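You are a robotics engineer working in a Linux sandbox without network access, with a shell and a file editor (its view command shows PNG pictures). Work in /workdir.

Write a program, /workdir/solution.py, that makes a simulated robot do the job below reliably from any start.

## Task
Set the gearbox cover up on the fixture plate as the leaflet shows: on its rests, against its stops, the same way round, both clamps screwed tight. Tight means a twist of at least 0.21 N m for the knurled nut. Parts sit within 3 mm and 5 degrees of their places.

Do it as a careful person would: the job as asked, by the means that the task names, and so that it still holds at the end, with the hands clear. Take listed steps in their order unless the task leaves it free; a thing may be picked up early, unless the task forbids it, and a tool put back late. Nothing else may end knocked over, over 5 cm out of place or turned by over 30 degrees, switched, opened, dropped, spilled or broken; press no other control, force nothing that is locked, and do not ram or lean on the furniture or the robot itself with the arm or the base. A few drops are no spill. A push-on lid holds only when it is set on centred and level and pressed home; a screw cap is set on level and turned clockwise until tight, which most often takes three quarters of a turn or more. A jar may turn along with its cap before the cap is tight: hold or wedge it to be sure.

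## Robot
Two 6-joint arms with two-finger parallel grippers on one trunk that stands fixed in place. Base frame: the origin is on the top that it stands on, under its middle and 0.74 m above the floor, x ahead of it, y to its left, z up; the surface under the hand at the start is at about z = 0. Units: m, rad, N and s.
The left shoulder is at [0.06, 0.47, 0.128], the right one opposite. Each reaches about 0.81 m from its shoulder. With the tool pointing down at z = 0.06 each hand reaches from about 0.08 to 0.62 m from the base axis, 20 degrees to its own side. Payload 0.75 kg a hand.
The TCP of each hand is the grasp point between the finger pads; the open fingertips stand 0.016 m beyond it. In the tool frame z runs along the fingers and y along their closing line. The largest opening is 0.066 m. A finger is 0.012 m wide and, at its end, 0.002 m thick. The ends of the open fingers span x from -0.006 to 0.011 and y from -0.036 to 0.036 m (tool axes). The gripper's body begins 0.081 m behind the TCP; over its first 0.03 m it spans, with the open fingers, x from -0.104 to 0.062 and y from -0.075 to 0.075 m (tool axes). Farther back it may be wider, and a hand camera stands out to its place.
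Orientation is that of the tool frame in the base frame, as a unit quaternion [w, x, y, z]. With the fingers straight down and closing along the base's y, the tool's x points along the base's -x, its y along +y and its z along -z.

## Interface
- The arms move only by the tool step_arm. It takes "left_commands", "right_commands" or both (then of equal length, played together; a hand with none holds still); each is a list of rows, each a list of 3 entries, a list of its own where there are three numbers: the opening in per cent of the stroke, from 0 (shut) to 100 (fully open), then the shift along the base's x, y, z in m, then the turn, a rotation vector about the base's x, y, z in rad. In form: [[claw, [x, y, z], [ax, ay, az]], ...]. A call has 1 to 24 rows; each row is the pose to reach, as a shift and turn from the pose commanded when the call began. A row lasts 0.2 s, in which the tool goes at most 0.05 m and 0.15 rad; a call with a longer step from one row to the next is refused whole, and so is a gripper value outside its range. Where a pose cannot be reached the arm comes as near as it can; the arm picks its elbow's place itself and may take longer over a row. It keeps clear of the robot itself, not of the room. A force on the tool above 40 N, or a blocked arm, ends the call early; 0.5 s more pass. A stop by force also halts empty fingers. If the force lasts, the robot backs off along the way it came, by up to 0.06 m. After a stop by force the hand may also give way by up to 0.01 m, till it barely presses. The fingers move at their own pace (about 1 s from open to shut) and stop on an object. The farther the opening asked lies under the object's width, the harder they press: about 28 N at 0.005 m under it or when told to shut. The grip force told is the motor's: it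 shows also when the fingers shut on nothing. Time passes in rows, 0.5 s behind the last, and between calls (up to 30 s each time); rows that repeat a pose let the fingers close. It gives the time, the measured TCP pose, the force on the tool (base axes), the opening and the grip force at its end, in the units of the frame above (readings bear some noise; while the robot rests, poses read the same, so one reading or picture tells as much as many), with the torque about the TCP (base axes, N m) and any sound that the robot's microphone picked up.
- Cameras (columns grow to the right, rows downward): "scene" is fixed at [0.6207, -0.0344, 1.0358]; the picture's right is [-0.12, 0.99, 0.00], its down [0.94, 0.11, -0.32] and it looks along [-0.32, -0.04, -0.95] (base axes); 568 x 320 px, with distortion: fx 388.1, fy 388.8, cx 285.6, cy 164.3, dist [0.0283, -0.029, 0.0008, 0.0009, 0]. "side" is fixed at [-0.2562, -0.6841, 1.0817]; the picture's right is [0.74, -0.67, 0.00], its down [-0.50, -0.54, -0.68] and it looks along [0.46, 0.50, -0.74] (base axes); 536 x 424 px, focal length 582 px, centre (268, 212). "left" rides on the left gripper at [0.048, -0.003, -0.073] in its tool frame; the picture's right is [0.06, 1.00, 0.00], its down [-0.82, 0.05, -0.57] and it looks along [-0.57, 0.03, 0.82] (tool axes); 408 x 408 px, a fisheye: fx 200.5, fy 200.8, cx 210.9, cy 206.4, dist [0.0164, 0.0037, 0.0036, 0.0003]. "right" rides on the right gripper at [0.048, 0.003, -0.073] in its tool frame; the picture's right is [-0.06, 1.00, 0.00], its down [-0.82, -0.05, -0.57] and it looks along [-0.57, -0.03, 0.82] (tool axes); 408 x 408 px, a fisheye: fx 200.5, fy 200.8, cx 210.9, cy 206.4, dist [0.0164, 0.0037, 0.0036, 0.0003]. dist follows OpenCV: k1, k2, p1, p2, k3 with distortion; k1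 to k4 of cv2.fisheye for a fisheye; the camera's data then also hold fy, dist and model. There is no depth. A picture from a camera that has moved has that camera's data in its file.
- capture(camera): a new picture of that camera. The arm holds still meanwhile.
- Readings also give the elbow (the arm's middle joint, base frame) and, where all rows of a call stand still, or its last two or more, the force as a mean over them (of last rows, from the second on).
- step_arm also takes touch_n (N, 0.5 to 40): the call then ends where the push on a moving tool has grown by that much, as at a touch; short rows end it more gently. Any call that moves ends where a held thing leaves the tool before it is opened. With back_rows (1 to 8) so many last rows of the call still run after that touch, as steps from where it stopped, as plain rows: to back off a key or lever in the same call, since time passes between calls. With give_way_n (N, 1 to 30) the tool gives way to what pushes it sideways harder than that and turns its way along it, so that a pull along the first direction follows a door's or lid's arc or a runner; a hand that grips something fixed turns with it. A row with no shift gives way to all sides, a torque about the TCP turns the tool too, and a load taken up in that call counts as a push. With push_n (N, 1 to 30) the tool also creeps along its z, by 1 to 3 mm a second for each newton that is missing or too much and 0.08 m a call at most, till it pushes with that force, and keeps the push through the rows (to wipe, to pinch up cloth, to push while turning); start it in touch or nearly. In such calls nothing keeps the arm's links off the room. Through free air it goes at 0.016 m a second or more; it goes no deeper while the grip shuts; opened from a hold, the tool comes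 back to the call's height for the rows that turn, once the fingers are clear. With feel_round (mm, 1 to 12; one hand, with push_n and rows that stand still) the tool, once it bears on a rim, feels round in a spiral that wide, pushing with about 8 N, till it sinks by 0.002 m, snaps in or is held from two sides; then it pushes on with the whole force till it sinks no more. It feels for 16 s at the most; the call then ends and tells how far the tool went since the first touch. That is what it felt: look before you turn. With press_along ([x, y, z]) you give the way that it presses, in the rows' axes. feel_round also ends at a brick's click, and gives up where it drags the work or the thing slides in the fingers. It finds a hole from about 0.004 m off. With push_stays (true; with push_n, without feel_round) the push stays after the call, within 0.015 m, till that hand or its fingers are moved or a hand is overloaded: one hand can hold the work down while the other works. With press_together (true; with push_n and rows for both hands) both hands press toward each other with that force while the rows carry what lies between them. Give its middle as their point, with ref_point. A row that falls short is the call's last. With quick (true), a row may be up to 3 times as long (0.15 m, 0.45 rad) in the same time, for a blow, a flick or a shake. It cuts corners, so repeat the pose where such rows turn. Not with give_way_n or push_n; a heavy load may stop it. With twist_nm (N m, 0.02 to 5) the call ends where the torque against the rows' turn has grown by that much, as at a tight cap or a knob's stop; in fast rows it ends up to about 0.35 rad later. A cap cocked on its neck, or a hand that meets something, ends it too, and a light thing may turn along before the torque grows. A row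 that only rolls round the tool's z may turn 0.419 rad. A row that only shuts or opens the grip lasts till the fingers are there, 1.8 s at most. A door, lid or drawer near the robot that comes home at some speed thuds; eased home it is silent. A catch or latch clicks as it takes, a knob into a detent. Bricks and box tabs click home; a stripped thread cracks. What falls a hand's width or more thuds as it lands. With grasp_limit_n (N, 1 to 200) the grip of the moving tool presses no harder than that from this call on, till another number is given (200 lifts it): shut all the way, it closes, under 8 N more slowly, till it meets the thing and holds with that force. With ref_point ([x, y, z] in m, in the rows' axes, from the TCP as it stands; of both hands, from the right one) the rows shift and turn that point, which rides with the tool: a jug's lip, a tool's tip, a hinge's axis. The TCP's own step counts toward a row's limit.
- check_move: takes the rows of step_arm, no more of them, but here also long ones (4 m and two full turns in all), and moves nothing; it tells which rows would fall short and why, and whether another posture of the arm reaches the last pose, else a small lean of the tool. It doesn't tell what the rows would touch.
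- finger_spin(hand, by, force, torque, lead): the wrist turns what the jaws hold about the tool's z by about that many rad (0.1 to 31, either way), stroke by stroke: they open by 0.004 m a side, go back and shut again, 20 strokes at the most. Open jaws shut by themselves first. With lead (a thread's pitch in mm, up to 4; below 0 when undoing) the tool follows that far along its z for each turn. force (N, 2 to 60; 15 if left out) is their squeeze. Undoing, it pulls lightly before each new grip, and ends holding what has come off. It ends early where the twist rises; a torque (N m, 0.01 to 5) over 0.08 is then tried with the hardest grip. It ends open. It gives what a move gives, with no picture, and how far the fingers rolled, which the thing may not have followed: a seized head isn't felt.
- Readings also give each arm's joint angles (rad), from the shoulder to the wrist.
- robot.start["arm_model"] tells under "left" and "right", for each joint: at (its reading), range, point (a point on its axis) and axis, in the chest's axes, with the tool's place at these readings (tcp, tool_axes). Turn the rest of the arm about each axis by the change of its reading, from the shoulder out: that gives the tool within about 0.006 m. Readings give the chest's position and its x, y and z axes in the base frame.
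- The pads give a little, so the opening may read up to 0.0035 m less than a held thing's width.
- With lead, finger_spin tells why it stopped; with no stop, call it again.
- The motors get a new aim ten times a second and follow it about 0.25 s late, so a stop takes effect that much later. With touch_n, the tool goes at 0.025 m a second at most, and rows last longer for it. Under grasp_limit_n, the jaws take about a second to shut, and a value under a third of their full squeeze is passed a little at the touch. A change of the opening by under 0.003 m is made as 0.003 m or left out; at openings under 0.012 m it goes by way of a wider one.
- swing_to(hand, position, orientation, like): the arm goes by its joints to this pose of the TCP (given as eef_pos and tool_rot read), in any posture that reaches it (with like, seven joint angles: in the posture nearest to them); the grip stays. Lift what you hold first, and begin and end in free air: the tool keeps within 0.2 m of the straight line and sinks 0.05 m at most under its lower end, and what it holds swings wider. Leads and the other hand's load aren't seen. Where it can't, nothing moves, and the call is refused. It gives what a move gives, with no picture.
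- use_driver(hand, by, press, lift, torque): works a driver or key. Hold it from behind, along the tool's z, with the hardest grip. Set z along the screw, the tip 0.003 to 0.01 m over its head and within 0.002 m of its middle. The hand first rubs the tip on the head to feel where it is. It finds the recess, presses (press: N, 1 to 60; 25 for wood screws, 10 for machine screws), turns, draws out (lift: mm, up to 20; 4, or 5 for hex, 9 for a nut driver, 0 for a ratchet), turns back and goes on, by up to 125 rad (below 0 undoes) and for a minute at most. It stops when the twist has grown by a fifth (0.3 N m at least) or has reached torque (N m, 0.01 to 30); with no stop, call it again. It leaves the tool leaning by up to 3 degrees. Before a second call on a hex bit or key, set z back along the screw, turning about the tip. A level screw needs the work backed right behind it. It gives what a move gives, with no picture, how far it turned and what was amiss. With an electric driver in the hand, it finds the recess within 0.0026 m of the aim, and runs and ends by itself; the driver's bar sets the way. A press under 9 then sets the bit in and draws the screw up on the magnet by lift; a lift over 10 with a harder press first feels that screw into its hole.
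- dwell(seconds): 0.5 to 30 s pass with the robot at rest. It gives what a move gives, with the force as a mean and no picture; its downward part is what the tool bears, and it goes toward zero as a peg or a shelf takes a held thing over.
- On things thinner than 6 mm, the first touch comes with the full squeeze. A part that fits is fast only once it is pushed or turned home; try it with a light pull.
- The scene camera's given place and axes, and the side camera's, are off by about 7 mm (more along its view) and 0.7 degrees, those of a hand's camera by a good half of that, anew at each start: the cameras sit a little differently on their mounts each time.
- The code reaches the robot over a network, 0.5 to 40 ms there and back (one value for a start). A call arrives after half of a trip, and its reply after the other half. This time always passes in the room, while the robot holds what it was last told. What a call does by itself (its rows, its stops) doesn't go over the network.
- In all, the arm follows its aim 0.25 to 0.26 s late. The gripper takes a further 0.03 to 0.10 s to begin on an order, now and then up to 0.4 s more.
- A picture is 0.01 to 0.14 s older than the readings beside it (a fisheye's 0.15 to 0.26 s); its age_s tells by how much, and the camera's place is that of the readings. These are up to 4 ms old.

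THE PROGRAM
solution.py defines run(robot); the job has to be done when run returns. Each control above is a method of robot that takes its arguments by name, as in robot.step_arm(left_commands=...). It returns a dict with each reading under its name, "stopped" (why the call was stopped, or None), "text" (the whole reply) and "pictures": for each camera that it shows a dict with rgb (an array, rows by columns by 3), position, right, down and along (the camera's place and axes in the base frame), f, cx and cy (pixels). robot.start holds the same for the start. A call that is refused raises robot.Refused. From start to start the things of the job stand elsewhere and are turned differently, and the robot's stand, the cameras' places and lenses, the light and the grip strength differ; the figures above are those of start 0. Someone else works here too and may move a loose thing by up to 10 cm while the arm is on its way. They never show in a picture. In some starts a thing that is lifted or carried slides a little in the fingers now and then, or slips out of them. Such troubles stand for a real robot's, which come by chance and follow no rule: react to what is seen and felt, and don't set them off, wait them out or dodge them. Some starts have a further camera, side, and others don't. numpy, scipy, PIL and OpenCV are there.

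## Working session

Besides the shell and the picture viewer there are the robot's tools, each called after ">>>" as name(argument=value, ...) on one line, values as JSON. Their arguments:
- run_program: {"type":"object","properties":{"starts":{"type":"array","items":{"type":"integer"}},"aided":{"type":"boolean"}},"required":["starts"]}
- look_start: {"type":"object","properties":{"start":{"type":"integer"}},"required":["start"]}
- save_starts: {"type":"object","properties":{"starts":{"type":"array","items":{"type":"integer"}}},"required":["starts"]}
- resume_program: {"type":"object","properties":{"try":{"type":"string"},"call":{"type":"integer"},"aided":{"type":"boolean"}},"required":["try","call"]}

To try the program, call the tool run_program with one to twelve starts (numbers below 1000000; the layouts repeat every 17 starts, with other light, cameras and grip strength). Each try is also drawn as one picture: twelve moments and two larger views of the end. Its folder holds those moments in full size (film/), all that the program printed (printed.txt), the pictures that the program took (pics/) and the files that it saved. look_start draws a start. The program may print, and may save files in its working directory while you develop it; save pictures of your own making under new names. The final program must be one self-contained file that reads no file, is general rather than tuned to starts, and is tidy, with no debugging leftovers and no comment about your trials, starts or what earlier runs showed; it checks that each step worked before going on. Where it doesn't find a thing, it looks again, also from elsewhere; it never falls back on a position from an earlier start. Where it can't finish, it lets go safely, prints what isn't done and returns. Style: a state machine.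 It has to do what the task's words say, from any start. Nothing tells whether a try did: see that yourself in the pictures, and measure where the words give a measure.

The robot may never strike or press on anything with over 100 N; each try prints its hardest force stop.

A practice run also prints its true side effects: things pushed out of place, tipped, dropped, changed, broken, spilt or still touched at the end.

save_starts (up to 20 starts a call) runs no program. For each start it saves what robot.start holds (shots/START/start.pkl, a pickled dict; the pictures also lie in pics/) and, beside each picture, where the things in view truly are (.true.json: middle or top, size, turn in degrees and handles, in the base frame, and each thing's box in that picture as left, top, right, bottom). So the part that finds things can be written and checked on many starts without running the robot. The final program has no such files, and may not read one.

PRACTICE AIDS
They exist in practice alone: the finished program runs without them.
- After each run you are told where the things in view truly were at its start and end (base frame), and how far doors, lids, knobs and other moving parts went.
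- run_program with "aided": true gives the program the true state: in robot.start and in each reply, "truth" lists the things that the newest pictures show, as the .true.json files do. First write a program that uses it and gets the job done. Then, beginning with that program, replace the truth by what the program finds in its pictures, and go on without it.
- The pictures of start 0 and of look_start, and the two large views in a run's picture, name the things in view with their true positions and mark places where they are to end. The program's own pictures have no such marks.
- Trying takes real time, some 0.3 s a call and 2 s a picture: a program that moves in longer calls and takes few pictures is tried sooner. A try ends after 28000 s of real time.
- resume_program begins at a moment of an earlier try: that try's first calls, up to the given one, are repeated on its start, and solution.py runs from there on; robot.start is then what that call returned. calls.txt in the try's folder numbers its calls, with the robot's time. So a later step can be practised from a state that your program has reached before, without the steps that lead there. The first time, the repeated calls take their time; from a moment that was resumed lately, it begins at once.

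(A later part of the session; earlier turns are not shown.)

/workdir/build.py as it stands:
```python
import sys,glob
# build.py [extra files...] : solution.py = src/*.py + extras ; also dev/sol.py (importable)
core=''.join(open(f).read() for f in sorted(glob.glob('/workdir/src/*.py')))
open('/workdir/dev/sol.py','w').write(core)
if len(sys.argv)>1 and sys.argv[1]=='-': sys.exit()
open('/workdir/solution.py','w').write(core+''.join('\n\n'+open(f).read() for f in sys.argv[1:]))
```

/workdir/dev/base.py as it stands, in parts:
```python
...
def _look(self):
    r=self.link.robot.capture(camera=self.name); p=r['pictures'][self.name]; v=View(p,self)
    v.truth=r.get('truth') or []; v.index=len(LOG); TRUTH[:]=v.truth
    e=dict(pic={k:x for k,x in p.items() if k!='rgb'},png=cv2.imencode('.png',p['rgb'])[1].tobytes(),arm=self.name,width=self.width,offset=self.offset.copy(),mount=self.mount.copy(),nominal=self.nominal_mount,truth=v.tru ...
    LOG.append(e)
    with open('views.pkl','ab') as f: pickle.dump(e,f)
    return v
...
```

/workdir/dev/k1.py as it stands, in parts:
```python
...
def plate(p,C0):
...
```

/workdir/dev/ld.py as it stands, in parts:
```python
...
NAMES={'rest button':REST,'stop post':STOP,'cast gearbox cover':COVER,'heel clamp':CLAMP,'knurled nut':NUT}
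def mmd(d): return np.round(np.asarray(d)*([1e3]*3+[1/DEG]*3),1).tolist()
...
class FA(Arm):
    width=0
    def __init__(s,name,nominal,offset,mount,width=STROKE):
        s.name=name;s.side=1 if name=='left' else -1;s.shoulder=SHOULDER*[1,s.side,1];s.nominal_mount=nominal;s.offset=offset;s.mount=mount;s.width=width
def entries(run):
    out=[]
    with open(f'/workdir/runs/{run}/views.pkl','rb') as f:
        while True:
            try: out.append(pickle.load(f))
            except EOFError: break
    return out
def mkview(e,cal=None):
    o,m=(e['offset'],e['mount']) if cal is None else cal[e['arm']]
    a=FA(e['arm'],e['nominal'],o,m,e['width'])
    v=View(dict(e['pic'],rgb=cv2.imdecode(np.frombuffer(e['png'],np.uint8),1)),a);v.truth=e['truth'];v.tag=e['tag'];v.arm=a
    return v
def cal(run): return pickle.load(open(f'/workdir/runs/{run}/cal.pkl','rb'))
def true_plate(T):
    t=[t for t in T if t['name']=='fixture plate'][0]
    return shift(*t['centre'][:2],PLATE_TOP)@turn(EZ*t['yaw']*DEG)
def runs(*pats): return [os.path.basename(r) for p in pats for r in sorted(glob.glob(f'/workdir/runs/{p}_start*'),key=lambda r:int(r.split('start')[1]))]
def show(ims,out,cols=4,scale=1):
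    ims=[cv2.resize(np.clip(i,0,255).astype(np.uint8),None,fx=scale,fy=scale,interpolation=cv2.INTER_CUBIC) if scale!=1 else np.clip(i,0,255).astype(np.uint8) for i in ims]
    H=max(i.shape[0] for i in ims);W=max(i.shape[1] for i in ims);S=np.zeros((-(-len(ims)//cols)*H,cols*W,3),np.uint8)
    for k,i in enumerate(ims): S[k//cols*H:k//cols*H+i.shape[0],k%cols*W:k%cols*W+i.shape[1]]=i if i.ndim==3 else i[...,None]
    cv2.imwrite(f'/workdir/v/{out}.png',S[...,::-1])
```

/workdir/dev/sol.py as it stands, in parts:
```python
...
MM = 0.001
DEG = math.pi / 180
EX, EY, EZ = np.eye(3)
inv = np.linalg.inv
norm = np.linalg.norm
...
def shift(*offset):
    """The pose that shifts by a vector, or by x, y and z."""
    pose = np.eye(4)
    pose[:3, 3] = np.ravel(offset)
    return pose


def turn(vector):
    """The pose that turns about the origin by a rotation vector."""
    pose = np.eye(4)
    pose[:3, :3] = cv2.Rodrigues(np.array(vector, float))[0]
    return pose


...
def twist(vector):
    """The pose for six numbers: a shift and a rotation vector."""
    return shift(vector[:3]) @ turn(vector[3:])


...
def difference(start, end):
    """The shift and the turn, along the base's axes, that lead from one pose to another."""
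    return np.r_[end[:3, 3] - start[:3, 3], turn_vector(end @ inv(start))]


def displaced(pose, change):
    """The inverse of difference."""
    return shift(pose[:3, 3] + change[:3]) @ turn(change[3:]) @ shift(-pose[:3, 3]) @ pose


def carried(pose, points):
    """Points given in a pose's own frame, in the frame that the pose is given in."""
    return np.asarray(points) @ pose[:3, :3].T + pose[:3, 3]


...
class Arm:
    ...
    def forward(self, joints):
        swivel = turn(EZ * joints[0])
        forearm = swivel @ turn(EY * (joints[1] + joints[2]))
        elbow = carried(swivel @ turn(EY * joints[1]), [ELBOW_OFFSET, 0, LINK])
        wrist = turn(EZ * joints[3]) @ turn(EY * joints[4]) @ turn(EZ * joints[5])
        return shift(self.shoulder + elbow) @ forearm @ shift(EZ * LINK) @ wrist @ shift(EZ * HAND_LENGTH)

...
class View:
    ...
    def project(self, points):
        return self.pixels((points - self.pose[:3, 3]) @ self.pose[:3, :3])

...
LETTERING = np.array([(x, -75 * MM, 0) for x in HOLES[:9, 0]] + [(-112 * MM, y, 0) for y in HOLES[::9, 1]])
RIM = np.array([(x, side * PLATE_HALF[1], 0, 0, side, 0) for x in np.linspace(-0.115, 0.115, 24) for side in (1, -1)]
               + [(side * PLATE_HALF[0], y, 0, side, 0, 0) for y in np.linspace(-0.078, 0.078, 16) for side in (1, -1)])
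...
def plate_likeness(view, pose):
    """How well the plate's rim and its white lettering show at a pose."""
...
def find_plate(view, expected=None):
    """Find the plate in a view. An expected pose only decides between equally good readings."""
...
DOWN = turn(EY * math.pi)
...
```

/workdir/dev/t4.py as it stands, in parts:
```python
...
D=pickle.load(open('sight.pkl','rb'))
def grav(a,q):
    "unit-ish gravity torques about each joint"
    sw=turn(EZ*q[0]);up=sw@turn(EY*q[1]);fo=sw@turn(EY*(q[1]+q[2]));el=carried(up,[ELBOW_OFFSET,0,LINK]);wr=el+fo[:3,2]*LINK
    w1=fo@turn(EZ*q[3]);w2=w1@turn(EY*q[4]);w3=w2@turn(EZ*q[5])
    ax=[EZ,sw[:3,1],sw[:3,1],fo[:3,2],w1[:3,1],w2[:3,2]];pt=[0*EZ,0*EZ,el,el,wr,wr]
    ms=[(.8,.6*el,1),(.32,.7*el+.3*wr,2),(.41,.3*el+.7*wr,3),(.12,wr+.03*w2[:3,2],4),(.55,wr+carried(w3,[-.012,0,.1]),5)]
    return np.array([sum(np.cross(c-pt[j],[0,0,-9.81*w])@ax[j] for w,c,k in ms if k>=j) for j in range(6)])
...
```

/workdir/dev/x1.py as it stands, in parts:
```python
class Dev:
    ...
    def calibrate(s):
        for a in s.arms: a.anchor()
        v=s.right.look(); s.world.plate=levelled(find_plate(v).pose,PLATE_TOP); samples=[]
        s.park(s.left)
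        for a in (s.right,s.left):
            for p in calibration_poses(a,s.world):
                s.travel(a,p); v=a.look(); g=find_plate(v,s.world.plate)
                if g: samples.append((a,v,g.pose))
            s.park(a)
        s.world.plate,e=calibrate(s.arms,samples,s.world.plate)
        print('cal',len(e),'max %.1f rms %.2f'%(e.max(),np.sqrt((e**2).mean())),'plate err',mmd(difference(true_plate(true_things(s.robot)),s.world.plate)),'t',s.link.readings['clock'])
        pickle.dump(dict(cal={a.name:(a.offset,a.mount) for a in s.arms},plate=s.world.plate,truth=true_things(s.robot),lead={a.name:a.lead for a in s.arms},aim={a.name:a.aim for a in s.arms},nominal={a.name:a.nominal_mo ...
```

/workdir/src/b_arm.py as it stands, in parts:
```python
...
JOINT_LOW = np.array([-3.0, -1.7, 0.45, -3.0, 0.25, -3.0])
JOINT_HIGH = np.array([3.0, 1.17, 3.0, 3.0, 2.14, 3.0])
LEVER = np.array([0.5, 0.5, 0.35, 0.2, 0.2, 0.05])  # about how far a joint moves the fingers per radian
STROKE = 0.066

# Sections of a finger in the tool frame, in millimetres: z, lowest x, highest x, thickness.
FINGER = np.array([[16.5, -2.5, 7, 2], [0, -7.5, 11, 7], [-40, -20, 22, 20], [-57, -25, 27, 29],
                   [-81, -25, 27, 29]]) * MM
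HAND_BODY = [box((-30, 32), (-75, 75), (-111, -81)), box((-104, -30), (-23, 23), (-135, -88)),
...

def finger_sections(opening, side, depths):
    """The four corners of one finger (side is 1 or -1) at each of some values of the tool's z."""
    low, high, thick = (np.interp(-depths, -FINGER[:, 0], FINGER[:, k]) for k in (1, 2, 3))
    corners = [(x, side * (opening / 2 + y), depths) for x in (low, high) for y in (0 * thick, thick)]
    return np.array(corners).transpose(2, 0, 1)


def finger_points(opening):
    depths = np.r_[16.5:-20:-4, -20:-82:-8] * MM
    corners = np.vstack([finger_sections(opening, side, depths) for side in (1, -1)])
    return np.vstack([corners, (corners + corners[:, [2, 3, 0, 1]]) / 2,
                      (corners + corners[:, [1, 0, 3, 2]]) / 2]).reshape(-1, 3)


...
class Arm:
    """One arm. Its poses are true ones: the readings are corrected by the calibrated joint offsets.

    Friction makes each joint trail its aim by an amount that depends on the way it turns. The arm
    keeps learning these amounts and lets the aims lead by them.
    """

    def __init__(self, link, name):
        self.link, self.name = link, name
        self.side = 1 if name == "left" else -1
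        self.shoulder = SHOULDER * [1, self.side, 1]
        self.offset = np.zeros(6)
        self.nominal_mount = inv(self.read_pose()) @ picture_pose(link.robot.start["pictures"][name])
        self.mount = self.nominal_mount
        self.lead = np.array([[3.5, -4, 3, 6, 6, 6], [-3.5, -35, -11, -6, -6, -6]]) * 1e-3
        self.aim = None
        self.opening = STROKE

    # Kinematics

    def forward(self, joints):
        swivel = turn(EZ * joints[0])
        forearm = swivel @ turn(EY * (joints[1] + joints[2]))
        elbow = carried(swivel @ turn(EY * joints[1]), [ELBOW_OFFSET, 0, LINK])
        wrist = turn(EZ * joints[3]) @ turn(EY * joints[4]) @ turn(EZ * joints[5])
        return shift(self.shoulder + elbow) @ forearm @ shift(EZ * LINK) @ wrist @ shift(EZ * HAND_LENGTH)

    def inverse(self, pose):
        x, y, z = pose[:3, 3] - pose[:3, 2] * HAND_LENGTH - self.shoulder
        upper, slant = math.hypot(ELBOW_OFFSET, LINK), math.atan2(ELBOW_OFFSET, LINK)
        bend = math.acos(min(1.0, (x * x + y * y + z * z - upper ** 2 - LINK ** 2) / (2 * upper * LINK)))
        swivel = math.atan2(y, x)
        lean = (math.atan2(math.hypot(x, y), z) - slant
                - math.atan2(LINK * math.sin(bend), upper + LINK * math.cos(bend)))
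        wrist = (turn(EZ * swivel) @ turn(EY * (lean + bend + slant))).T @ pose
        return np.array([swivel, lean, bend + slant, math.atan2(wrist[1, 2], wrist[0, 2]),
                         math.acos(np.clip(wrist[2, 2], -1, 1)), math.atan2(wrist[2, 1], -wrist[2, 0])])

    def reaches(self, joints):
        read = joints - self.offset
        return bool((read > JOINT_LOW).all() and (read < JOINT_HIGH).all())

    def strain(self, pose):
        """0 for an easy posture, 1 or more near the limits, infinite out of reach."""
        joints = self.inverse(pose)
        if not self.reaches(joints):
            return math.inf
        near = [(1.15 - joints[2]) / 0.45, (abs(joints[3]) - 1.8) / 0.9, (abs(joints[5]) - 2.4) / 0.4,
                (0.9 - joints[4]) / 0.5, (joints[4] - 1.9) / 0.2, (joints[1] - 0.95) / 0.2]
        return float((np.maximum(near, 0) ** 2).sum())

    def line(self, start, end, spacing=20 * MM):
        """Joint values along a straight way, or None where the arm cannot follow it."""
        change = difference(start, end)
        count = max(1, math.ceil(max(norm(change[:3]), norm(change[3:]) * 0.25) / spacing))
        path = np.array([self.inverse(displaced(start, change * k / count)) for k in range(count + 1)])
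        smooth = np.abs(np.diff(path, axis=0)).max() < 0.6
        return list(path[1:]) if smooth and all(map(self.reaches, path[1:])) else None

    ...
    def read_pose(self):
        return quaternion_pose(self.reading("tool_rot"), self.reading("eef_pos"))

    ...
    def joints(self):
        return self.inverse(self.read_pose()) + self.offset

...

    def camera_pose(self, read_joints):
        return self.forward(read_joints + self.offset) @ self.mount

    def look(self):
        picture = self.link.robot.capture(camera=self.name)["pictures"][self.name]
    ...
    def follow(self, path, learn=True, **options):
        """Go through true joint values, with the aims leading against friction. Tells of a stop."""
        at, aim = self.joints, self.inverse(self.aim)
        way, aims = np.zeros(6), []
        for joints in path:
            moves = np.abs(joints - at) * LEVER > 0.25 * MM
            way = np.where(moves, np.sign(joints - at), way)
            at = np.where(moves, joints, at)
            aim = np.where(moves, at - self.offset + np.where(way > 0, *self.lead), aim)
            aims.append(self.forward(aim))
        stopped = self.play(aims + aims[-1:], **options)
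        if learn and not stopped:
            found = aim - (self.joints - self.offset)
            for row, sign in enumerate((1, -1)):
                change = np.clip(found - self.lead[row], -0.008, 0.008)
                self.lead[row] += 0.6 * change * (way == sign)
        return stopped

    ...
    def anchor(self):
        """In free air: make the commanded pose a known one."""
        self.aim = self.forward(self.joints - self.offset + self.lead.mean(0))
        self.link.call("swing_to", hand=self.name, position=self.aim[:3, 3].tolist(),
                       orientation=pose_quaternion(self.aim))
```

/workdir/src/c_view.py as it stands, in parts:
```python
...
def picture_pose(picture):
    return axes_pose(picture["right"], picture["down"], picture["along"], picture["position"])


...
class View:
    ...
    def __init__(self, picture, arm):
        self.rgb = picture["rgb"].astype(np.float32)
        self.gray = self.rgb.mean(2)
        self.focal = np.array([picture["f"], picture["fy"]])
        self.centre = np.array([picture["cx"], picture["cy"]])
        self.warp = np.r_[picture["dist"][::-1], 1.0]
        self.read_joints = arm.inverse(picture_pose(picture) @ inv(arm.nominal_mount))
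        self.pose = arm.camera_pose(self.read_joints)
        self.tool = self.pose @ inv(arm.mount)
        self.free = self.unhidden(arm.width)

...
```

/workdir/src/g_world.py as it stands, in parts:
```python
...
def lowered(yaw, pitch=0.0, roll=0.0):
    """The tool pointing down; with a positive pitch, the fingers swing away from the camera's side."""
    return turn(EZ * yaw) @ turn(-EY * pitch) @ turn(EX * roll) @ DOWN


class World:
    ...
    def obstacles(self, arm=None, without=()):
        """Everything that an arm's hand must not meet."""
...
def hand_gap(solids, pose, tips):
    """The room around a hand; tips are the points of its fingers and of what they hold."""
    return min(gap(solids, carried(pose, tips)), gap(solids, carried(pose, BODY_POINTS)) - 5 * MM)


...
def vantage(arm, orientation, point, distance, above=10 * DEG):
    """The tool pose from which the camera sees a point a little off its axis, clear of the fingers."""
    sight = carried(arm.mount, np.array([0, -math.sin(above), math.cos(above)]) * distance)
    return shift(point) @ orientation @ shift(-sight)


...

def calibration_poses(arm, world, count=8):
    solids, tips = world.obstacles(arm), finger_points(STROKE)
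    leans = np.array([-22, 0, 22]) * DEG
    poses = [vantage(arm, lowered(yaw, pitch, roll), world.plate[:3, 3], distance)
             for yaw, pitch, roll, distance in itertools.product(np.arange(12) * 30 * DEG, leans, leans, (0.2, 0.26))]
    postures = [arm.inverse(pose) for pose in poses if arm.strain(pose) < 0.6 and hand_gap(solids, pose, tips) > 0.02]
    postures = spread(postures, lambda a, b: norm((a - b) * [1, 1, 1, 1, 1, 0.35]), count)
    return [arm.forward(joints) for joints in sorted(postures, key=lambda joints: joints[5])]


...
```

```bash
cd /workdir/dev; cat > t5.py <<'E'
from ld import *
import sys
exec(open('t4.py').read().split('sc=np')[0].split('import sys')[1])
sc=np.array([.5*MM]*3+[.15*DEG]*3)
def mA(a,q,g,v): return a.forward(q+v[:6]*[1,1,1,3,3,3]*DEG)
def mB(a,q,g,v): return displaced(a.forward(q),np.r_[v[:3]*5*MM,v[3:6]*3*DEG])@turn(v[6:9]*3*DEG)
def mC(a,q,g,v):
    P=a.forward(q+v[:6]*[1,1,1,3,3,3]*DEG);P[:3,3]=a.forward(q+v[6:12]*[1,1,1,3,3,3]*DEG)[:3,3];return P
def mD(a,q,g,v): return a.forward(q+v[:6]*[1,1,1,3,3,3]*DEG+v[6:12]*(q-[-a.side,.4,1.2,0,1.6,0])*.03)
def mE(a,q,g,v): return a.forward(q+v[:6]*[1,1,1,3,3,3]*DEG+np.r_[0,v[6:10]*[.5,.5,2,2]*DEG,0]*g)
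def mF(a,q,g,v): return a.forward(q+v[:6]*[1,1,1,3,3,3]*DEG+np.r_[0,0,0,v[6:9]*DEG]*np.tanh(g/.03))
def mG(a,q,g,v): return a.forward(q+v[:6]*[1,1,1,3,3,3]*DEG)@turn(v[6:9]*2*DEG)
def mH(a,q,g,v): return displaced(a.forward(q+v[:6]*[1,1,1,3,3,3]*DEG),np.r_[v[6:9]*4*MM,v[9:12]*DEG])
M=[(mA,6),(mB,9),(mC,12),(mD,12),(mE,10),(mF,9),(mG,9),(mH,12)]
tot=np.zeros(len(M))
for r,(W,S) in D.items():
  for h in('left','right'):
    E=[s for s in S if s['arm']==h and s['n']>=20];a=FA(h,E[0]['nominal'],np.zeros(6),None);G=[grav(a,s['q']) for s in E]
    line=f'{r[4:]:8s}{h[0]} {len(E):2d}'
    for k,(m,n) in enumerate(M):
        def res(x):
            return np.array([difference(shift(x[6:9]*.4*MM)@W,m(a,s['q'],g,x[9:])@a.nominal_mount@twist(x[:6]*([4*MM]*3+[.5*DEG]*3))@s['local']) for s,g in zip(E,G)])
        f=least_squares(lambda x:np.r_[(res(x)/sc).ravel(),x],np.zeros(9+n));e=res(f.x);tot[k]+=2*f.cost
        line+=' |%.2f %.2f'%(np.sqrt((e[:,:3]**2).mean())*1e3,np.sqrt((e[:,3:]**2).mean())/DEG)
    print(line)
print(tot)
E
python t5.py
```

```text
start0  l  7 |0.30 0.16 |0.96 0.30 |0.30 0.06 |0.26 0.16 |0.28 0.16 |0.30 0.16 |0.30 0.16 |0.25 0.06
start0  r  9 |0.35 0.16 |0.71 0.23 |0.33 0.11 |0.28 0.16 |0.29 0.16 |0.35 0.16 |0.35 0.16 |0.17 0.09
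start1  l 10 |0.85 0.31 |3.11 0.67 |0.91 0.19 |0.83 0.28 |0.85 0.29 |0.85 0.30 |0.85 0.31 |0.47 0.16
start1  r 11 |0.53 0.19 |1.24 0.31 |0.47 0.18 |0.45 0.16 |0.48 0.17 |0.53 0.18 |0.53 0.19 |0.37 0.15
start2  l  9 |0.28 0.16 |1.42 0.41 |0.27 0.12 |0.22 0.14 |0.28 0.13 |0.28 0.14 |0.28 0.16 |0.21 0.10
start2  r 12 |0.53 0.22 |0.68 0.21 |0.35 0.16 |0.51 0.23 |0.51 0.23 |0.51 0.22 |0.52 0.22 |0.34 0.14
start3  l  9 |0.64 0.25 |1.14 0.30 |0.50 0.16 |0.64 0.23 |0.64 0.23 |0.65 0.24 |0.64 0.25 |0.43 0.13
start3  r 11 |0.61 0.21 |3.73 0.73 |0.61 0.20 |0.39 0.18 |0.45 0.17 |0.61 0.18 |0.61 0.21 |0.40 0.17
start4  l  9 |1.11 0.23 |3.61 1.06 |1.09 0.13 |0.53 0.26 |0.82 0.26 |1.04 0.24 |1.11 0.23 |0.30 0.10
start4  r 10 |0.44 0.14 |0.85 0.19 |0.40 0.12 |0.34 0.13 |0.33 0.13 |0.44 0.13 |0.44 0.14 |0.22 0.11
start5  l  8 |0.47 0.15 |0.81 0.27 |0.46 0.15 |0.45 0.14 |0.44 0.14 |0.45 0.15 |0.47 0.15 |0.39 0.14
start5  r 10 |0.57 0.24 |2.32 0.48 |0.69 0.14 |0.44 0.22 |0.46 0.22 |0.60 0.22 |0.57 0.24 |0.20 0.11
start6  l  8 |0.50 0.17 |2.05 0.66 |0.55 0.14 |0.39 0.18 |0.43 0.18 |0.49 0.17 |0.50 0.17 |0.35 0.14
start6  r  9 |1.25 0.60 |3.80 1.15 |1.43 0.25 |1.08 0.51 |1.11 0.51 |1.33 0.55 |1.25 0.60 |0.51 0.17
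start7  l  8 |0.45 0.18 |2.66 0.61 |0.42 0.07 |0.33 0.18 |0.42 0.18 |0.45 0.18 |0.45 0.18 |0.28 0.07
start7  r 12 |0.49 0.16 |1.58 0.32 |0.44 0.12 |0.38 0.15 |0.37 0.16 |0.50 0.15 |0.49 0.16 |0.26 0.12
start8  l  9 |0.30 0.13 |0.88 0.24 |0.29 0.13 |0.27 0.11 |0.29 0.11 |0.31 0.12 |0.30 0.13 |0.25 0.11
start8  r 10 |0.55 0.18 |1.47 0.39 |0.56 0.14 |0.40 0.17 |0.43 0.16 |0.54 0.17 |0.55 0.18 |0.27 0.11
start9  l  9 |0.36 0.15 |1.52 0.36 |0.39 0.12 |0.33 0.13 |0.33 0.13 |0.34 0.14 |0.36 0.15 |0.22 0.10
start9  r 11 |0.65 0.14 |2.45 0.53 |0.64 0.13 |0.37 0.15 |0.49 0.15 |0.64 0.14 |0.65 0.14 |0.35 0.12
start10 l  8 |0.46 0.18 |1.52 0.56 |0.36 0.12 |0.34 0.17 |0.39 0.16 |0.47 0.16 |0.46 0.17 |0.27 0.11
start10 r 11 |0.25 0.11 |0.49 0.16 |0.25 0.10 |0.19 0.08 |0.19 0.09 |0.26 0.10 |0.25 0.11 |0.17 0.09
start11 l  9 |0.31 0.19 |0.56 0.15 |0.28 0.16 |0.30 0.16 |0.30 0.16 |0.36 0.15 |0.31 0.19 |0.27 0.13
start11 r 13 |0.77 0.25 |2.84 0.68 |0.79 0.16 |0.56 0.23 |0.63 0.24 |0.75 0.25 |0.77 0.25 |0.38 0.10
start12 l  7 |0.47 0.13 |1.02 0.23 |0.36 0.08 |0.41 0.12 |0.41 0.13 |0.46 0.12 |0.47 0.13 |0.30 0.08
start12 r 10 |0.80 0.17 |2.23 0.61 |0.79 0.15 |0.41 0.19 |0.54 0.18 |0.81 0.16 |0.80 0.17 |0.31 0.12
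[ 3331.77 22101.    2225.14  2354.12  2552.63  3102.58  3309.    1024.62]
```

```bash
cd /workdir/dev; cat > t6.py <<'E'
from ld import *
import sys
exec(open('t4.py').read().split('sc=np')[0].split('import sys')[1])
sc=np.array([.4*MM]*3+[.12*DEG]*3);O=np.array([1,1,1,3,3,3])*DEG
def m1(a,q,g,v): return shift(v[6:9]*5*MM)@a.forward(q+v[:6]*O)
def m2(a,q,g,v): return shift(a.shoulder)@twist(np.r_[v[6:9]*5*MM,v[9:12]*DEG])@shift(-a.shoulder)@a.forward(q+v[:6]*O)
def m3(a,q,g,v): return displaced(a.forward(q+v[:6]*O),np.r_[v[6:9]*5*MM,v[9:12]*DEG])
def m4(a,q,g,v):
    sw=turn(EZ*q[0]);return shift(carried(sw,v[6:9]*5*MM))@a.forward(q+v[:6]*O)
def m5(a,q,g,v): return shift(a.shoulder)@twist(np.r_[v[6:9]*0,v[9:12]*DEG])@shift(-a.shoulder)@a.forward(q+v[:6]*O)
def m6(a,q,g,v): return m2(a,q+np.r_[0,v[12:16]*[.2,.2,1,1]*DEG,0]*g,g,v)
M=[(m1,9),(m2,12),(m3,12),(m4,9),(m5,12),(m6,16)]
tot=np.zeros(len(M))
for r,(W,S) in D.items():
  for h in('left','right'):
    E=[s for s in S if s['arm']==h and s['n']>=20];a=FA(h,E[0]['nominal'],np.zeros(6),None);G=[grav(a,s['q']) for s in E]
    line=f'{r[4:]:8s}{h[0]}'
    for k,(m,n) in enumerate(M):
        def res(x):
            return np.array([difference(shift(x[6:9]*.4*MM)@W,m(a,s['q'],g,x[9:])@a.nominal_mount@twist(x[:6]*([4*MM]*3+[.5*DEG]*3))@s['local']) for s,g in zip(E,G)])
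        f=least_squares(lambda x:np.r_[(res(x)/sc).ravel(),x],np.zeros(9+n));e=res(f.x);tot[k]+=2*f.cost
        if k<3:line+=' |%.2f %.2f'%(np.sqrt((e[:,:3]**2).mean())*1e3,np.sqrt((e[:,3:]**2).mean())/DEG)
        if k==1: ex=' o'+str((f.x[9:15]*O/DEG).round(1))+' t'+str((f.x[15:18]*5).round(0))+' r'+str(f.x[18:21].round(1))+' m'+str((f.x[:3]*4).round(0))
    print(line+ex)
print(tot)
E
python t6.py
```

```text
start0  l |0.24 0.08 |0.19 0.06 |0.24 0.06 o[-0.2 -0.1  0.3  0.7 -1.4  2.9] t[-3. -1.  2.] r[ 0.1 -0.4 -0.2] m[-1.  4. -4.]
start0  r |0.27 0.11 |0.18 0.09 |0.17 0.08 o[ 0.  -0.1 -0.1  0.4  1.1  1. ] t[ 4. -1.  0.] r[0.3 0.1 0. ] m[1. 2. 5.]
start1  l |0.55 0.18 |0.38 0.15 |0.46 0.16 o[-0.6  0.8 -0.4  4.8 -1.7  2.2] t[-9. -6. -1.] r[-0.1 -0.6 -0.6] m[ 2. -4.  1.]
start1  r |0.50 0.19 |0.27 0.14 |0.37 0.15 o[-0.1  0.7  0.1  1.2  0.5 -7. ] t[ 3. -1.  1.] r[ 0.3 -0.7 -0.1] m[-1. -1. -5.]
start2  l |0.25 0.12 |0.20 0.10 |0.21 0.10 o[-0.3  0.2 -0.2  2.1  1.3 -2.1] t[ 2. -1.  1.] r[-0.3  0.1 -0.3] m[-1. -5.  9.]
start2  r |0.54 0.21 |0.31 0.14 |0.34 0.14 o[ 0.1 -0.1 -0.4 -0.3  0.7 -0.8] t[0. 0. 1.] r[0.3 0.5 0.1] m[ 3. -3. 15.]
start3  l |0.60 0.18 |0.44 0.13 |0.43 0.13 o[ 0.3 -0.3 -0.2 -1.3  1.3 -2. ] t[2. 0. 1.] r[-0.3  0.6  0.3] m[ 8. -5.  1.]
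start3  r |0.35 0.20 |0.32 0.15 |0.40 0.17 o[-0.8  0.7 -0.1  4.9 -0.9 -0.3] t[-4. -3.  2.] r[ 0.6 -0.5 -0.8] m[ 3. -1. -6.]
start4  l |0.37 0.10 |0.24 0.08 |0.30 0.09 o[-0.9  0.3  0.3  5.3  3.4 -5.4] t[13. -4.  2.] r[ 0.2 -0.3 -0.9] m[-1. -1.  3.]
start4  r |0.26 0.13 |0.22 0.10 |0.21 0.11 o[-0.1  0.5 -0.3  0.8 -0.4  0.1] t[-3. -2.  2.] r[ 0.2 -0.4 -0.1] m[ 4. -1. -4.]
start5  l |0.42 0.15 |0.26 0.13 |0.39 0.14 o[-0.3  0.8 -0.4  1.1  0.7 -2.5] t[ 3.  1. -1.] r[-0.3 -0.6 -0.3] m[-1. -2.  0.]
start5  r |0.19 0.11 |0.19 0.11 |0.19 0.11 o[ 0.2  0.1 -0.  -2.2 -1.9  0.9] t[-10.   4.   2.] r[ 0.  -0.1  0.2] m[ 2.  1. -4.]
start6  l |0.36 0.14 |0.29 0.14 |0.36 0.14 o[-0.8  0.   0.3  4.   0.9 -1.5] t[ 5. -0.  2.] r[ 0.1 -0.2 -0.8] m[-2.  4.  0.]
start6  r |0.75 0.23 |0.41 0.16 |0.49 0.17 o[ 0.3  0.8 -0.2 -2.7 -4.8  2.3] t[-17.   4.   1.] r[-0.3 -0.8  0.3] m[3. 3. 3.]
start7  l |0.30 0.09 |0.21 0.06 |0.27 0.07 o[-1.  -0.2 -0.4  6.  -0.4 -1.4] t[-3. -4. -1.] r[ 0.5 -0.3 -1. ] m[-3. -0.  4.]
start7  r |0.28 0.12 |0.27 0.12 |0.26 0.12 o[-0.3 -0.1  0.6  1.2  0.9 -2.6] t[5. 1. 3.] r[ 0.2 -0.1 -0.3] m[ 0. -1. -1.]
start8  l |0.27 0.13 |0.19 0.10 |0.25 0.11 o[ 0.1  0.4  0.1 -0.1  0.8  1.8] t[ 1.  0. -0.] r[-0.4 -0.4  0.1] m[-6.  4. -4.]
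start8  r |0.28 0.13 |0.23 0.11 |0.26 0.11 o[ 0.1  0.5  0.  -0.5 -1.9  0.3] t[-6.  0.  3.] r[ 0.3 -0.4  0.1] m[-5. -1.  5.]
start9  l |0.22 0.12 |0.20 0.09 |0.22 0.09 o[ 0.4  0.5  0.1 -2.3  1.1  1.1] t[5. 3. 1.] r[-0.5 -0.3  0.4] m[-1.  1.  3.]
start9  r |0.40 0.14 |0.32 0.12 |0.35 0.12 o[-0.4  0.2 -0.5  2.5 -1.3  1.4] t[-6. -1.  1.] r[ 0.3  0.1 -0.4] m[ 3. -2.  1.]
start10 l |0.35 0.14 |0.23 0.10 |0.27 0.11 o[-0.1  0.1  0.4  0.5  2.2  3.9] t[ 8. -0.  2.] r[ 0.1 -0.5 -0.1] m[ 0.  1. -5.]
start10 r |0.22 0.11 |0.17 0.09 |0.17 0.09 o[-0.   0.6 -0.4  0.5  0.4 -0.2] t[-0. -1.  1.] r[ 0.4 -0.3 -0. ] m[0. 3. 2.]
start11 l |0.26 0.16 |0.19 0.11 |0.28 0.12 o[ 0.1  1.  -0.3 -0.4 -0.5 -2.7] t[-3.  1.  0.] r[-0.8 -0.6  0.1] m[-1.  1. -5.]
start11 r |0.48 0.18 |0.22 0.09 |0.38 0.10 o[-0.3  0.6 -0.1  2.4 -2.2  0.5] t[-8. -2.  1.] r[ 0.2 -0.7 -0.3] m[-4.  3. -1.]
start12 l |0.32 0.11 |0.21 0.07 |0.28 0.08 o[ 0.3  0.2 -0.  -2.2  0.2  1.8] t[1. 2. 1.] r[-0.  -0.6  0.3] m[-0. -3.  7.]
start12 r |0.32 0.14 |0.24 0.11 |0.31 0.12 o[ 0.1  0.4  0.2 -0.8  2.1  2.7] t[7. 2. 1.] r[ 0.3 -0.5  0.1] m[-3. -2.  3.]
[2081.5  1205.78 1425.84 3109.9  2988.82 1137.4 ]
```

```bash
cd /workdir/src; python - <<'E'
s=open('b_arm.py').read()
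def rep(a,b,n=1):
    global s
    assert s.count(a)>=1,a
    s=s.replace(a,b)
rep('''Its poses are true ones: the readings are corrected by the calibrated joint offsets.
''','''Its poses are true ones: the readings are corrected by the calibration, which gives
    an offset for each joint, the true place of the arm's foot, and the camera's mount.
''')
rep("        self.offset = np.zeros(6)\n","        self.offset, self.foot = np.zeros(6), np.eye(4)\n")
rep("    def forward(self, joints):\n","    def nominal_pose(self, joints):\n")
rep("    def inverse(self, pose):\n","    def nominal_joints(self, pose):\n")
rep('''    def reaches(self, joints):
        read = joints - self.offset
        return bool((read > JOINT_LOW).all() and (read < JOINT_HIGH).all())
''','''    def forward(self, joints):
        return self.foot @ self.nominal_pose(joints + self.offset)

    def inverse(self, pose):
        return self.nominal_joints(inv(self.foot) @ pose) - self.offset
''')
rep("self.reaches(","within_limits(")
rep("map(self.reaches,","map(within_limits,")
rep("def finger_sections(",'''def within_limits(joints):
    return bool((joints > JOINT_LOW).all() and (joints < JOINT_HIGH).all())


def finger_sections(''')
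rep("return self.inverse(self.read_pose()) + self.offset","return self.nominal_joints(self.read_pose())")
rep('''    def camera_pose(self, read_joints):
        return self.forward(read_joints + self.offset) @ self.mount

''','')
rep("at, aim = self.joints, self.inverse(self.aim)","at, aim = self.joints, self.nominal_joints(self.aim)")
rep("at - self.offset + np.where","at + np.where")
rep("aims.append(self.forward(aim))","aims.append(self.nominal_pose(aim))")
rep("found = aim - (self.joints - self.offset)","found = aim - self.joints")
rep("self.aim = self.forward(self.joints - self.offset + self.lead.mean(0))","self.aim = self.nominal_pose(self.joints + self.lead.mean(0))")
rep("Go through true joint values","Go through joint values")
open('b_arm.py','w').write(s)
s=open('c_view.py').read()
rep('''        self.read_joints = arm.inverse(picture_pose(picture) @ inv(arm.nominal_mount))
        self.pose = arm.camera_pose(self.read_joints)
        self.tool = self.pose @ inv(arm.mount)
''','''        self.joints = arm.nominal_joints(picture_pose(picture) @ inv(arm.nominal_mount))
        self.tool = arm.forward(self.joints)
        self.pose = self.tool @ arm.mount
''')
open('c_view.py','w').write(s)
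E
cd ..; python build.py -; cd dev; sed -i 's/def __init__(s,name,nominal,offset,mount,width=STROKE):/def __init__(s,name,nominal,offset,mount,width=STROKE,foot=np.eye(4)):\n        s.foot=foot/; s/    o,m=(e\[.offset.\],e\[.mount.\]) if cal is None else cal\[e\[.arm.\]\]/    o,m,ft=(e["offset"],e["mount"],e.get("foot",np.eye(4))) if cal is None else (tuple(cal[e["arm"]])+(np.eye(4),))[:3]/; s/e\[.width.\])$/e["width"],ft)/' ld.py; sed -n 6,24p ld.py
cat > t7.py <<'E'
from ld import *
D=pickle.load(open('sight.pkl','rb'))
sc=np.array([.35*MM]*3+[.12*DEG]*3);CAL={}
pr=np.array([.5,.5,.5,3,3,3, 7,7,2,.5,.5,.5, 4,4,6,.5,.5,.5])*([DEG]*6+([MM]*3+[DEG]*3)*2)
for r,(W,S) in D.items():
  CAL[r]={};line=r[4:]
  for h in('left','right'):
    E=[s for s in S if s['arm']==h and s['n']>=15];a=FA(h,E[0]['nominal'],np.zeros(6),None)
    def res(x):
        v=x[3:]*pr;a.offset=v[:6];a.foot=shift(a.shoulder)@twist(v[6:12])@shift(-a.shoulder);a.mount=a.nominal_mount@twist(v[12:])
        return np.array([difference(shift(x[:3]*.3*MM)@W,a.forward(s['q'])@a.mount@s['local']) for s in E])
    f=least_squares(lambda x:np.r_[(res(x)/sc).ravel(),x],np.zeros(21),loss='soft_l1',f_scale=2);e=res(f.x)
    CAL[r][h]=(a.offset,a.mount,a.foot)
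    for P in (shift(.325,a.side*.14,.235),shift(.35,a.side*.2,.05)):
        q=a.nominal_joints(P@DOWN);line+=' '+str(np.round(difference(a.nominal_pose(q),a.forward(q))[:3]*1e3).astype(int))
    line+=' |'
  print(line)
pickle.dump(CAL,open('CAL.pkl','wb'))
E
python t7.py
```

```text
def mm(d): return np.round(np.asarray(d)*1e3,1).tolist()
class FA(Arm):
    width=0
    def __init__(s,name,nominal,offset,mount,width=STROKE,foot=np.eye(4)):
        s.foot=foot
        s.name=name;s.side=1 if name=='left' else -1;s.shoulder=SHOULDER*[1,s.side,1];s.nominal_mount=nominal;s.offset=offset;s.mount=mount;s.width=width
def entries(run):
    out=[]
    with open(f'/workdir/runs/{run}/views.pkl','rb') as f:
        while True:
            try: out.append(pickle.load(f))
            except EOFError: break
    return out
def mkview(e,cal=None):
    o,m,ft=(e["offset"],e["mount"],e.get("foot",np.eye(4))) if cal is None else (tuple(cal[e["arm"]])+(np.eye(4),))[:3]
    a=FA(e['arm'],e['nominal'],o,m,e["width"],ft)
    v=View(dict(e['pic'],rgb=cv2.imdecode(np.frombuffer(e['png'],np.uint8),1)),a);v.truth=e['truth'];v.tag=e['tag'];v.arm=a
    return v
def cal(run): return pickle.load(open(f'/workdir/runs/{run}/cal.pkl','rb'))
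start0 [-1 -4  1] [-1 -4  1] | [ 1 -4  3] [ 0 -2  2] |
start1 [ 1 -8  0] [ 1 -7  0] | [-1 -2  1] [ 0 -2  1] |
start2 [2 4 2] [1 2 2] | [ 0 -2  4] [0 1 3] |
start3 [0 4 5] [-1  1  4] | [-6  3  4] [-3  2  4] |
start4 [9 9 0] [7 9 0] | [-2  1  2] [-1  1  2] |
start5 [1 1 0] [2 1 0] | [-2  6  2] [-2  6  2] |
start6 [4 4 2] [3 4 2] | [-4 17 -1] [-3 13  0] |
start7 [ 3 -4  1] [ 3 -5  1] | [ 2 -4  2] [ 1 -4  2] |
start8 [0 3 1] [0 3 1] | [-2  6  3] [-1  5  3] |
start9 [0 4 2] [0 3 2] | [-4  5  4] [-2  6  3] |
start10 [2 7 1] [1 7 1] | [-1  0  2] [0 0 2] |
start11 [-1 -1  2] [-1 -2  2] | [-6  7  2] [-3  5  2] |
start12 [-3  1  2] [-2  1  2] | [ 4 -6  1] [ 3 -5  1] |
```

```bash
cd /workdir/src; python - <<'E'
s=open('b_arm.py').read()
def rep(a,b):
    global s
    assert s.count(a)==1,a
    s=s.replace(a,b)
rep("        self.offset, self.foot = np.zeros(6), np.eye(4)\n","")
rep("        self.mount = self.nominal_mount\n","        self.adjust(np.zeros(len(BUILD_ERRORS)))\n")
rep("    # Kinematics\n\n",'''    # Kinematics

    def adjust(self, calibration):
        """Take a calibration, given in multiples of the typical errors."""
        errors = calibration * BUILD_ERRORS
        self.offset = errors[:6]
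        self.foot = shift(self.shoulder) @ twist(errors[6:12]) @ shift(-self.shoulder)
        self.mount = self.nominal_mount @ twist(errors[12:])

''')
rep("STROKE = 0.066\n",'''STROKE = 0.066
# Typical errors of the joint readings, of the place of an arm's foot, and of its camera's mount.
BUILD_ERRORS = np.r_[np.array([0.5, 0.5, 0.5, 3, 3, 3]) * DEG,
                     np.array([7, 7, 2]) * MM, [0.5 * DEG] * 3, np.array([4, 4, 6]) * MM, [0.5 * DEG] * 3]
''')
open('b_arm.py','w').write(s)
s=open('g_world.py').read()
s=s[:s.index("def calibration_poses")]+'''SIGHTING_SCATTER = np.array([0.35 * MM] * 3 + [0.12 * DEG] * 3)


def calibration_poses(arm, world, count=10):
    """Views of the plate that together tell the most about an arm that is not yet calibrated."""
    solids, tips, size = world.obstacles(arm), finger_points(STROKE), len(BUILD_ERRORS)
    poses = [vantage(arm, lowered(yaw * DEG, pitch * DEG, roll * DEG), world.plate[:3, 3], distance)
             for yaw, pitch, roll, distance
             in itertools.product(range(0, 360, 30), (-45, -15, 15), (-30, 0, 30), (0.18, 0.3))]
    postures = [arm.inverse(pose) for pose in poses if arm.strain(pose) < 0.7 and hand_gap(solids, pose, tips) > 0.025]
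    local = [inv(arm.forward(joints) @ arm.mount) @ world.plate for joints in postures]
    slopes = np.zeros((len(postures), 6, size))
    for k, step in enumerate(0.05 * np.eye(size)):
        arm.adjust(step)
        slopes[..., k] = [difference(world.plate, arm.forward(joints) @ arm.mount @ seen) / SIGHTING_SCATTER / 0.05
                          for joints, seen in zip(postures, local)]
    arm.adjust(np.zeros(size))
    gains, known, chosen = slopes.transpose(0, 2, 1) @ slopes, np.eye(size), []
    for _ in range(count):
        best = np.argmax(np.linalg.slogdet(known + gains)[1])
        known, gains[best] = known + gains[best], 0
        chosen.append(postures[best])
    return [arm.forward(joints) for joints in sorted(chosen, key=lambda joints: joints[5])]


def calibrate(arms, sightings, plate):
    """Fit the arms' calibrations to sightings (arm, view, plate's pose) of the plate.

    Returns the plate's pose and the misfit of each sighting in standard deviations.
    """
    seen = [(arm, view.joints, inv(view.pose) @ pose) for arm, view, pose in sightings]

    def misfits(vector):
        for arm, calibration in zip(arms, vector[3:].reshape(len(arms), -1)):
            arm.adjust(calibration)
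        pose = plate @ shift(*vector[:2] * MM, 0) @ turn(EZ * vector[2] * DEG)
        return pose, np.array([difference(pose, arm.forward(joints) @ arm.mount @ local) / SIGHTING_SCATTER
                               for arm, joints, local in seen])

    fit = least_squares(lambda vector: np.r_[misfits(vector)[1].ravel(), vector[3:]],
                        np.zeros(3 + len(BUILD_ERRORS) * len(arms)), loss="soft_l1", f_scale=2.0, max_nfev=40)
    pose, errors = misfits(fit.x)
    return pose, np.sqrt((errors ** 2).mean(1))


'''
open('g_world.py','w').write(s)
E
cd ..; python build.py -; cd dev
sed -i 's/offset=self.offset.copy(),/offset=self.offset.copy(),foot=self.foot.copy(),/' base.py
sed -i 's/(a.offset,a.mount) for/(a.offset,a.mount,a.foot) for/; s/v.read_joints/v.joints/' x1.py
cat > t8.py <<'E'
from ld import *
CAL=pickle.load(open('CAL.pkl','rb'));ims=[]
for r in runs('006','007'):
    c=cal(r);W=true_plate(c['truth']);n=0
    for i,e in enumerate(entries(r)):
        v=mkview(e,CAL[r]);g=find_plate(v,W)
        if g is None:
            if e['tag']=='cal': print(r,i,'none')
            continue
        d=difference(W,g.pose);n+=1
        if norm(d[:3])>.012:
            print('  bad',r,i,e['tag'],mmd(d),len(g.holes),plate_likeness(v,g.pose),plate_likeness(v,W))
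            im=v.rgb*(.6+.4*v.free[...,None])
            for p in v.project(carried(g.pose,np.vstack([RIM[:,:3],LETTERING]))): cv2.circle(im,tuple(p.astype(int).tolist()),1,(255,0,0))
            ims.append(im[::-1,::-1])
show(ims,'a',3)
E
python t8.py
```

```text
007_start3 9 none
007_start5 10 none
  bad 007_start6 30 close stop 3 [9.7, 23.0, 0.4, -0.1, -0.1, 0.1] 9 17.0 25.0
  bad 007_start7 19 survey [62.1, -40.2, -0.8, -0.5, -0.3, 90.2] 18 43.0 0.0
  bad 007_start7 41 survey [25.0, -0.5, -1.5, 0.4, -0.2, -0.0] 39 59.0 38.0
007_start8 7 none
  bad 007_start8 31 close stop 3 [62.5, 37.2, 0.3, -0.0, -0.1, -90.0] 12 35.0 18.0
007_start12 10 none
```

View /workdir/v/a.png

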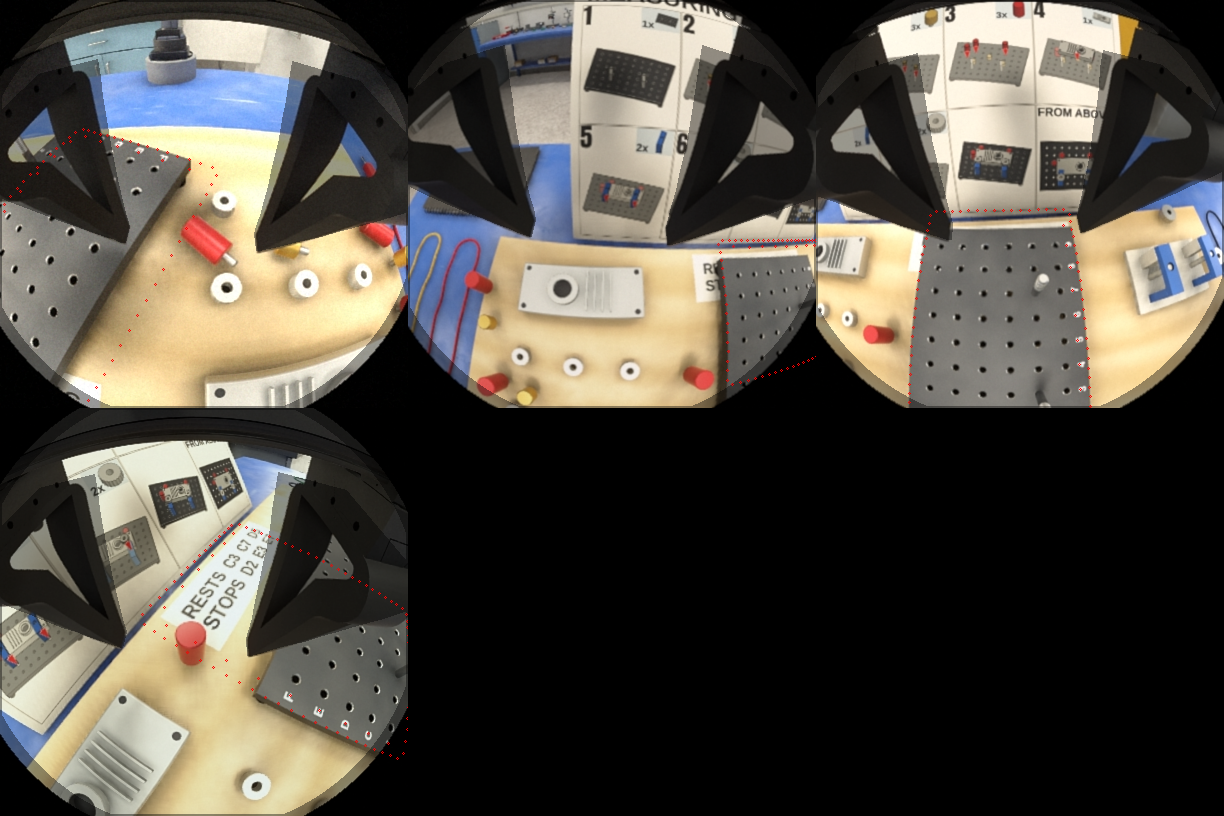

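```bash
cd /workdir/dev; cat > t9.py <<'E'
from ld import *
import sys
CAL=pickle.load(open('CAL.pkl','rb'));ims=[];name=sys.argv[1];R=int(sys.argv[2]);mod=int(sys.argv[3])
for r in runs('006','007'):
    c=cal(r);T=[t for t in c['truth'] if t['name'] in NAMES]
    for i,e in enumerate(entries(r)):
        if not e['tag'].startswith('close '+name) or i%mod: continue
        v=mkview(e,CAL[r]);p=v.project(np.array(T[int(e['tag'].split()[-1])]['centre']))
        ims.append(cv2.getRectSubPix(v.rgb,(2*R,2*R),tuple(p.tolist()))[::-1,::-1])
print(len(ims));show(ims,sys.argv[4],int(sys.argv[5]),2)
E
python t9.py rest 36 2 a 11; python t9.py nut 40 2 b 10
```

```text
50
39
```

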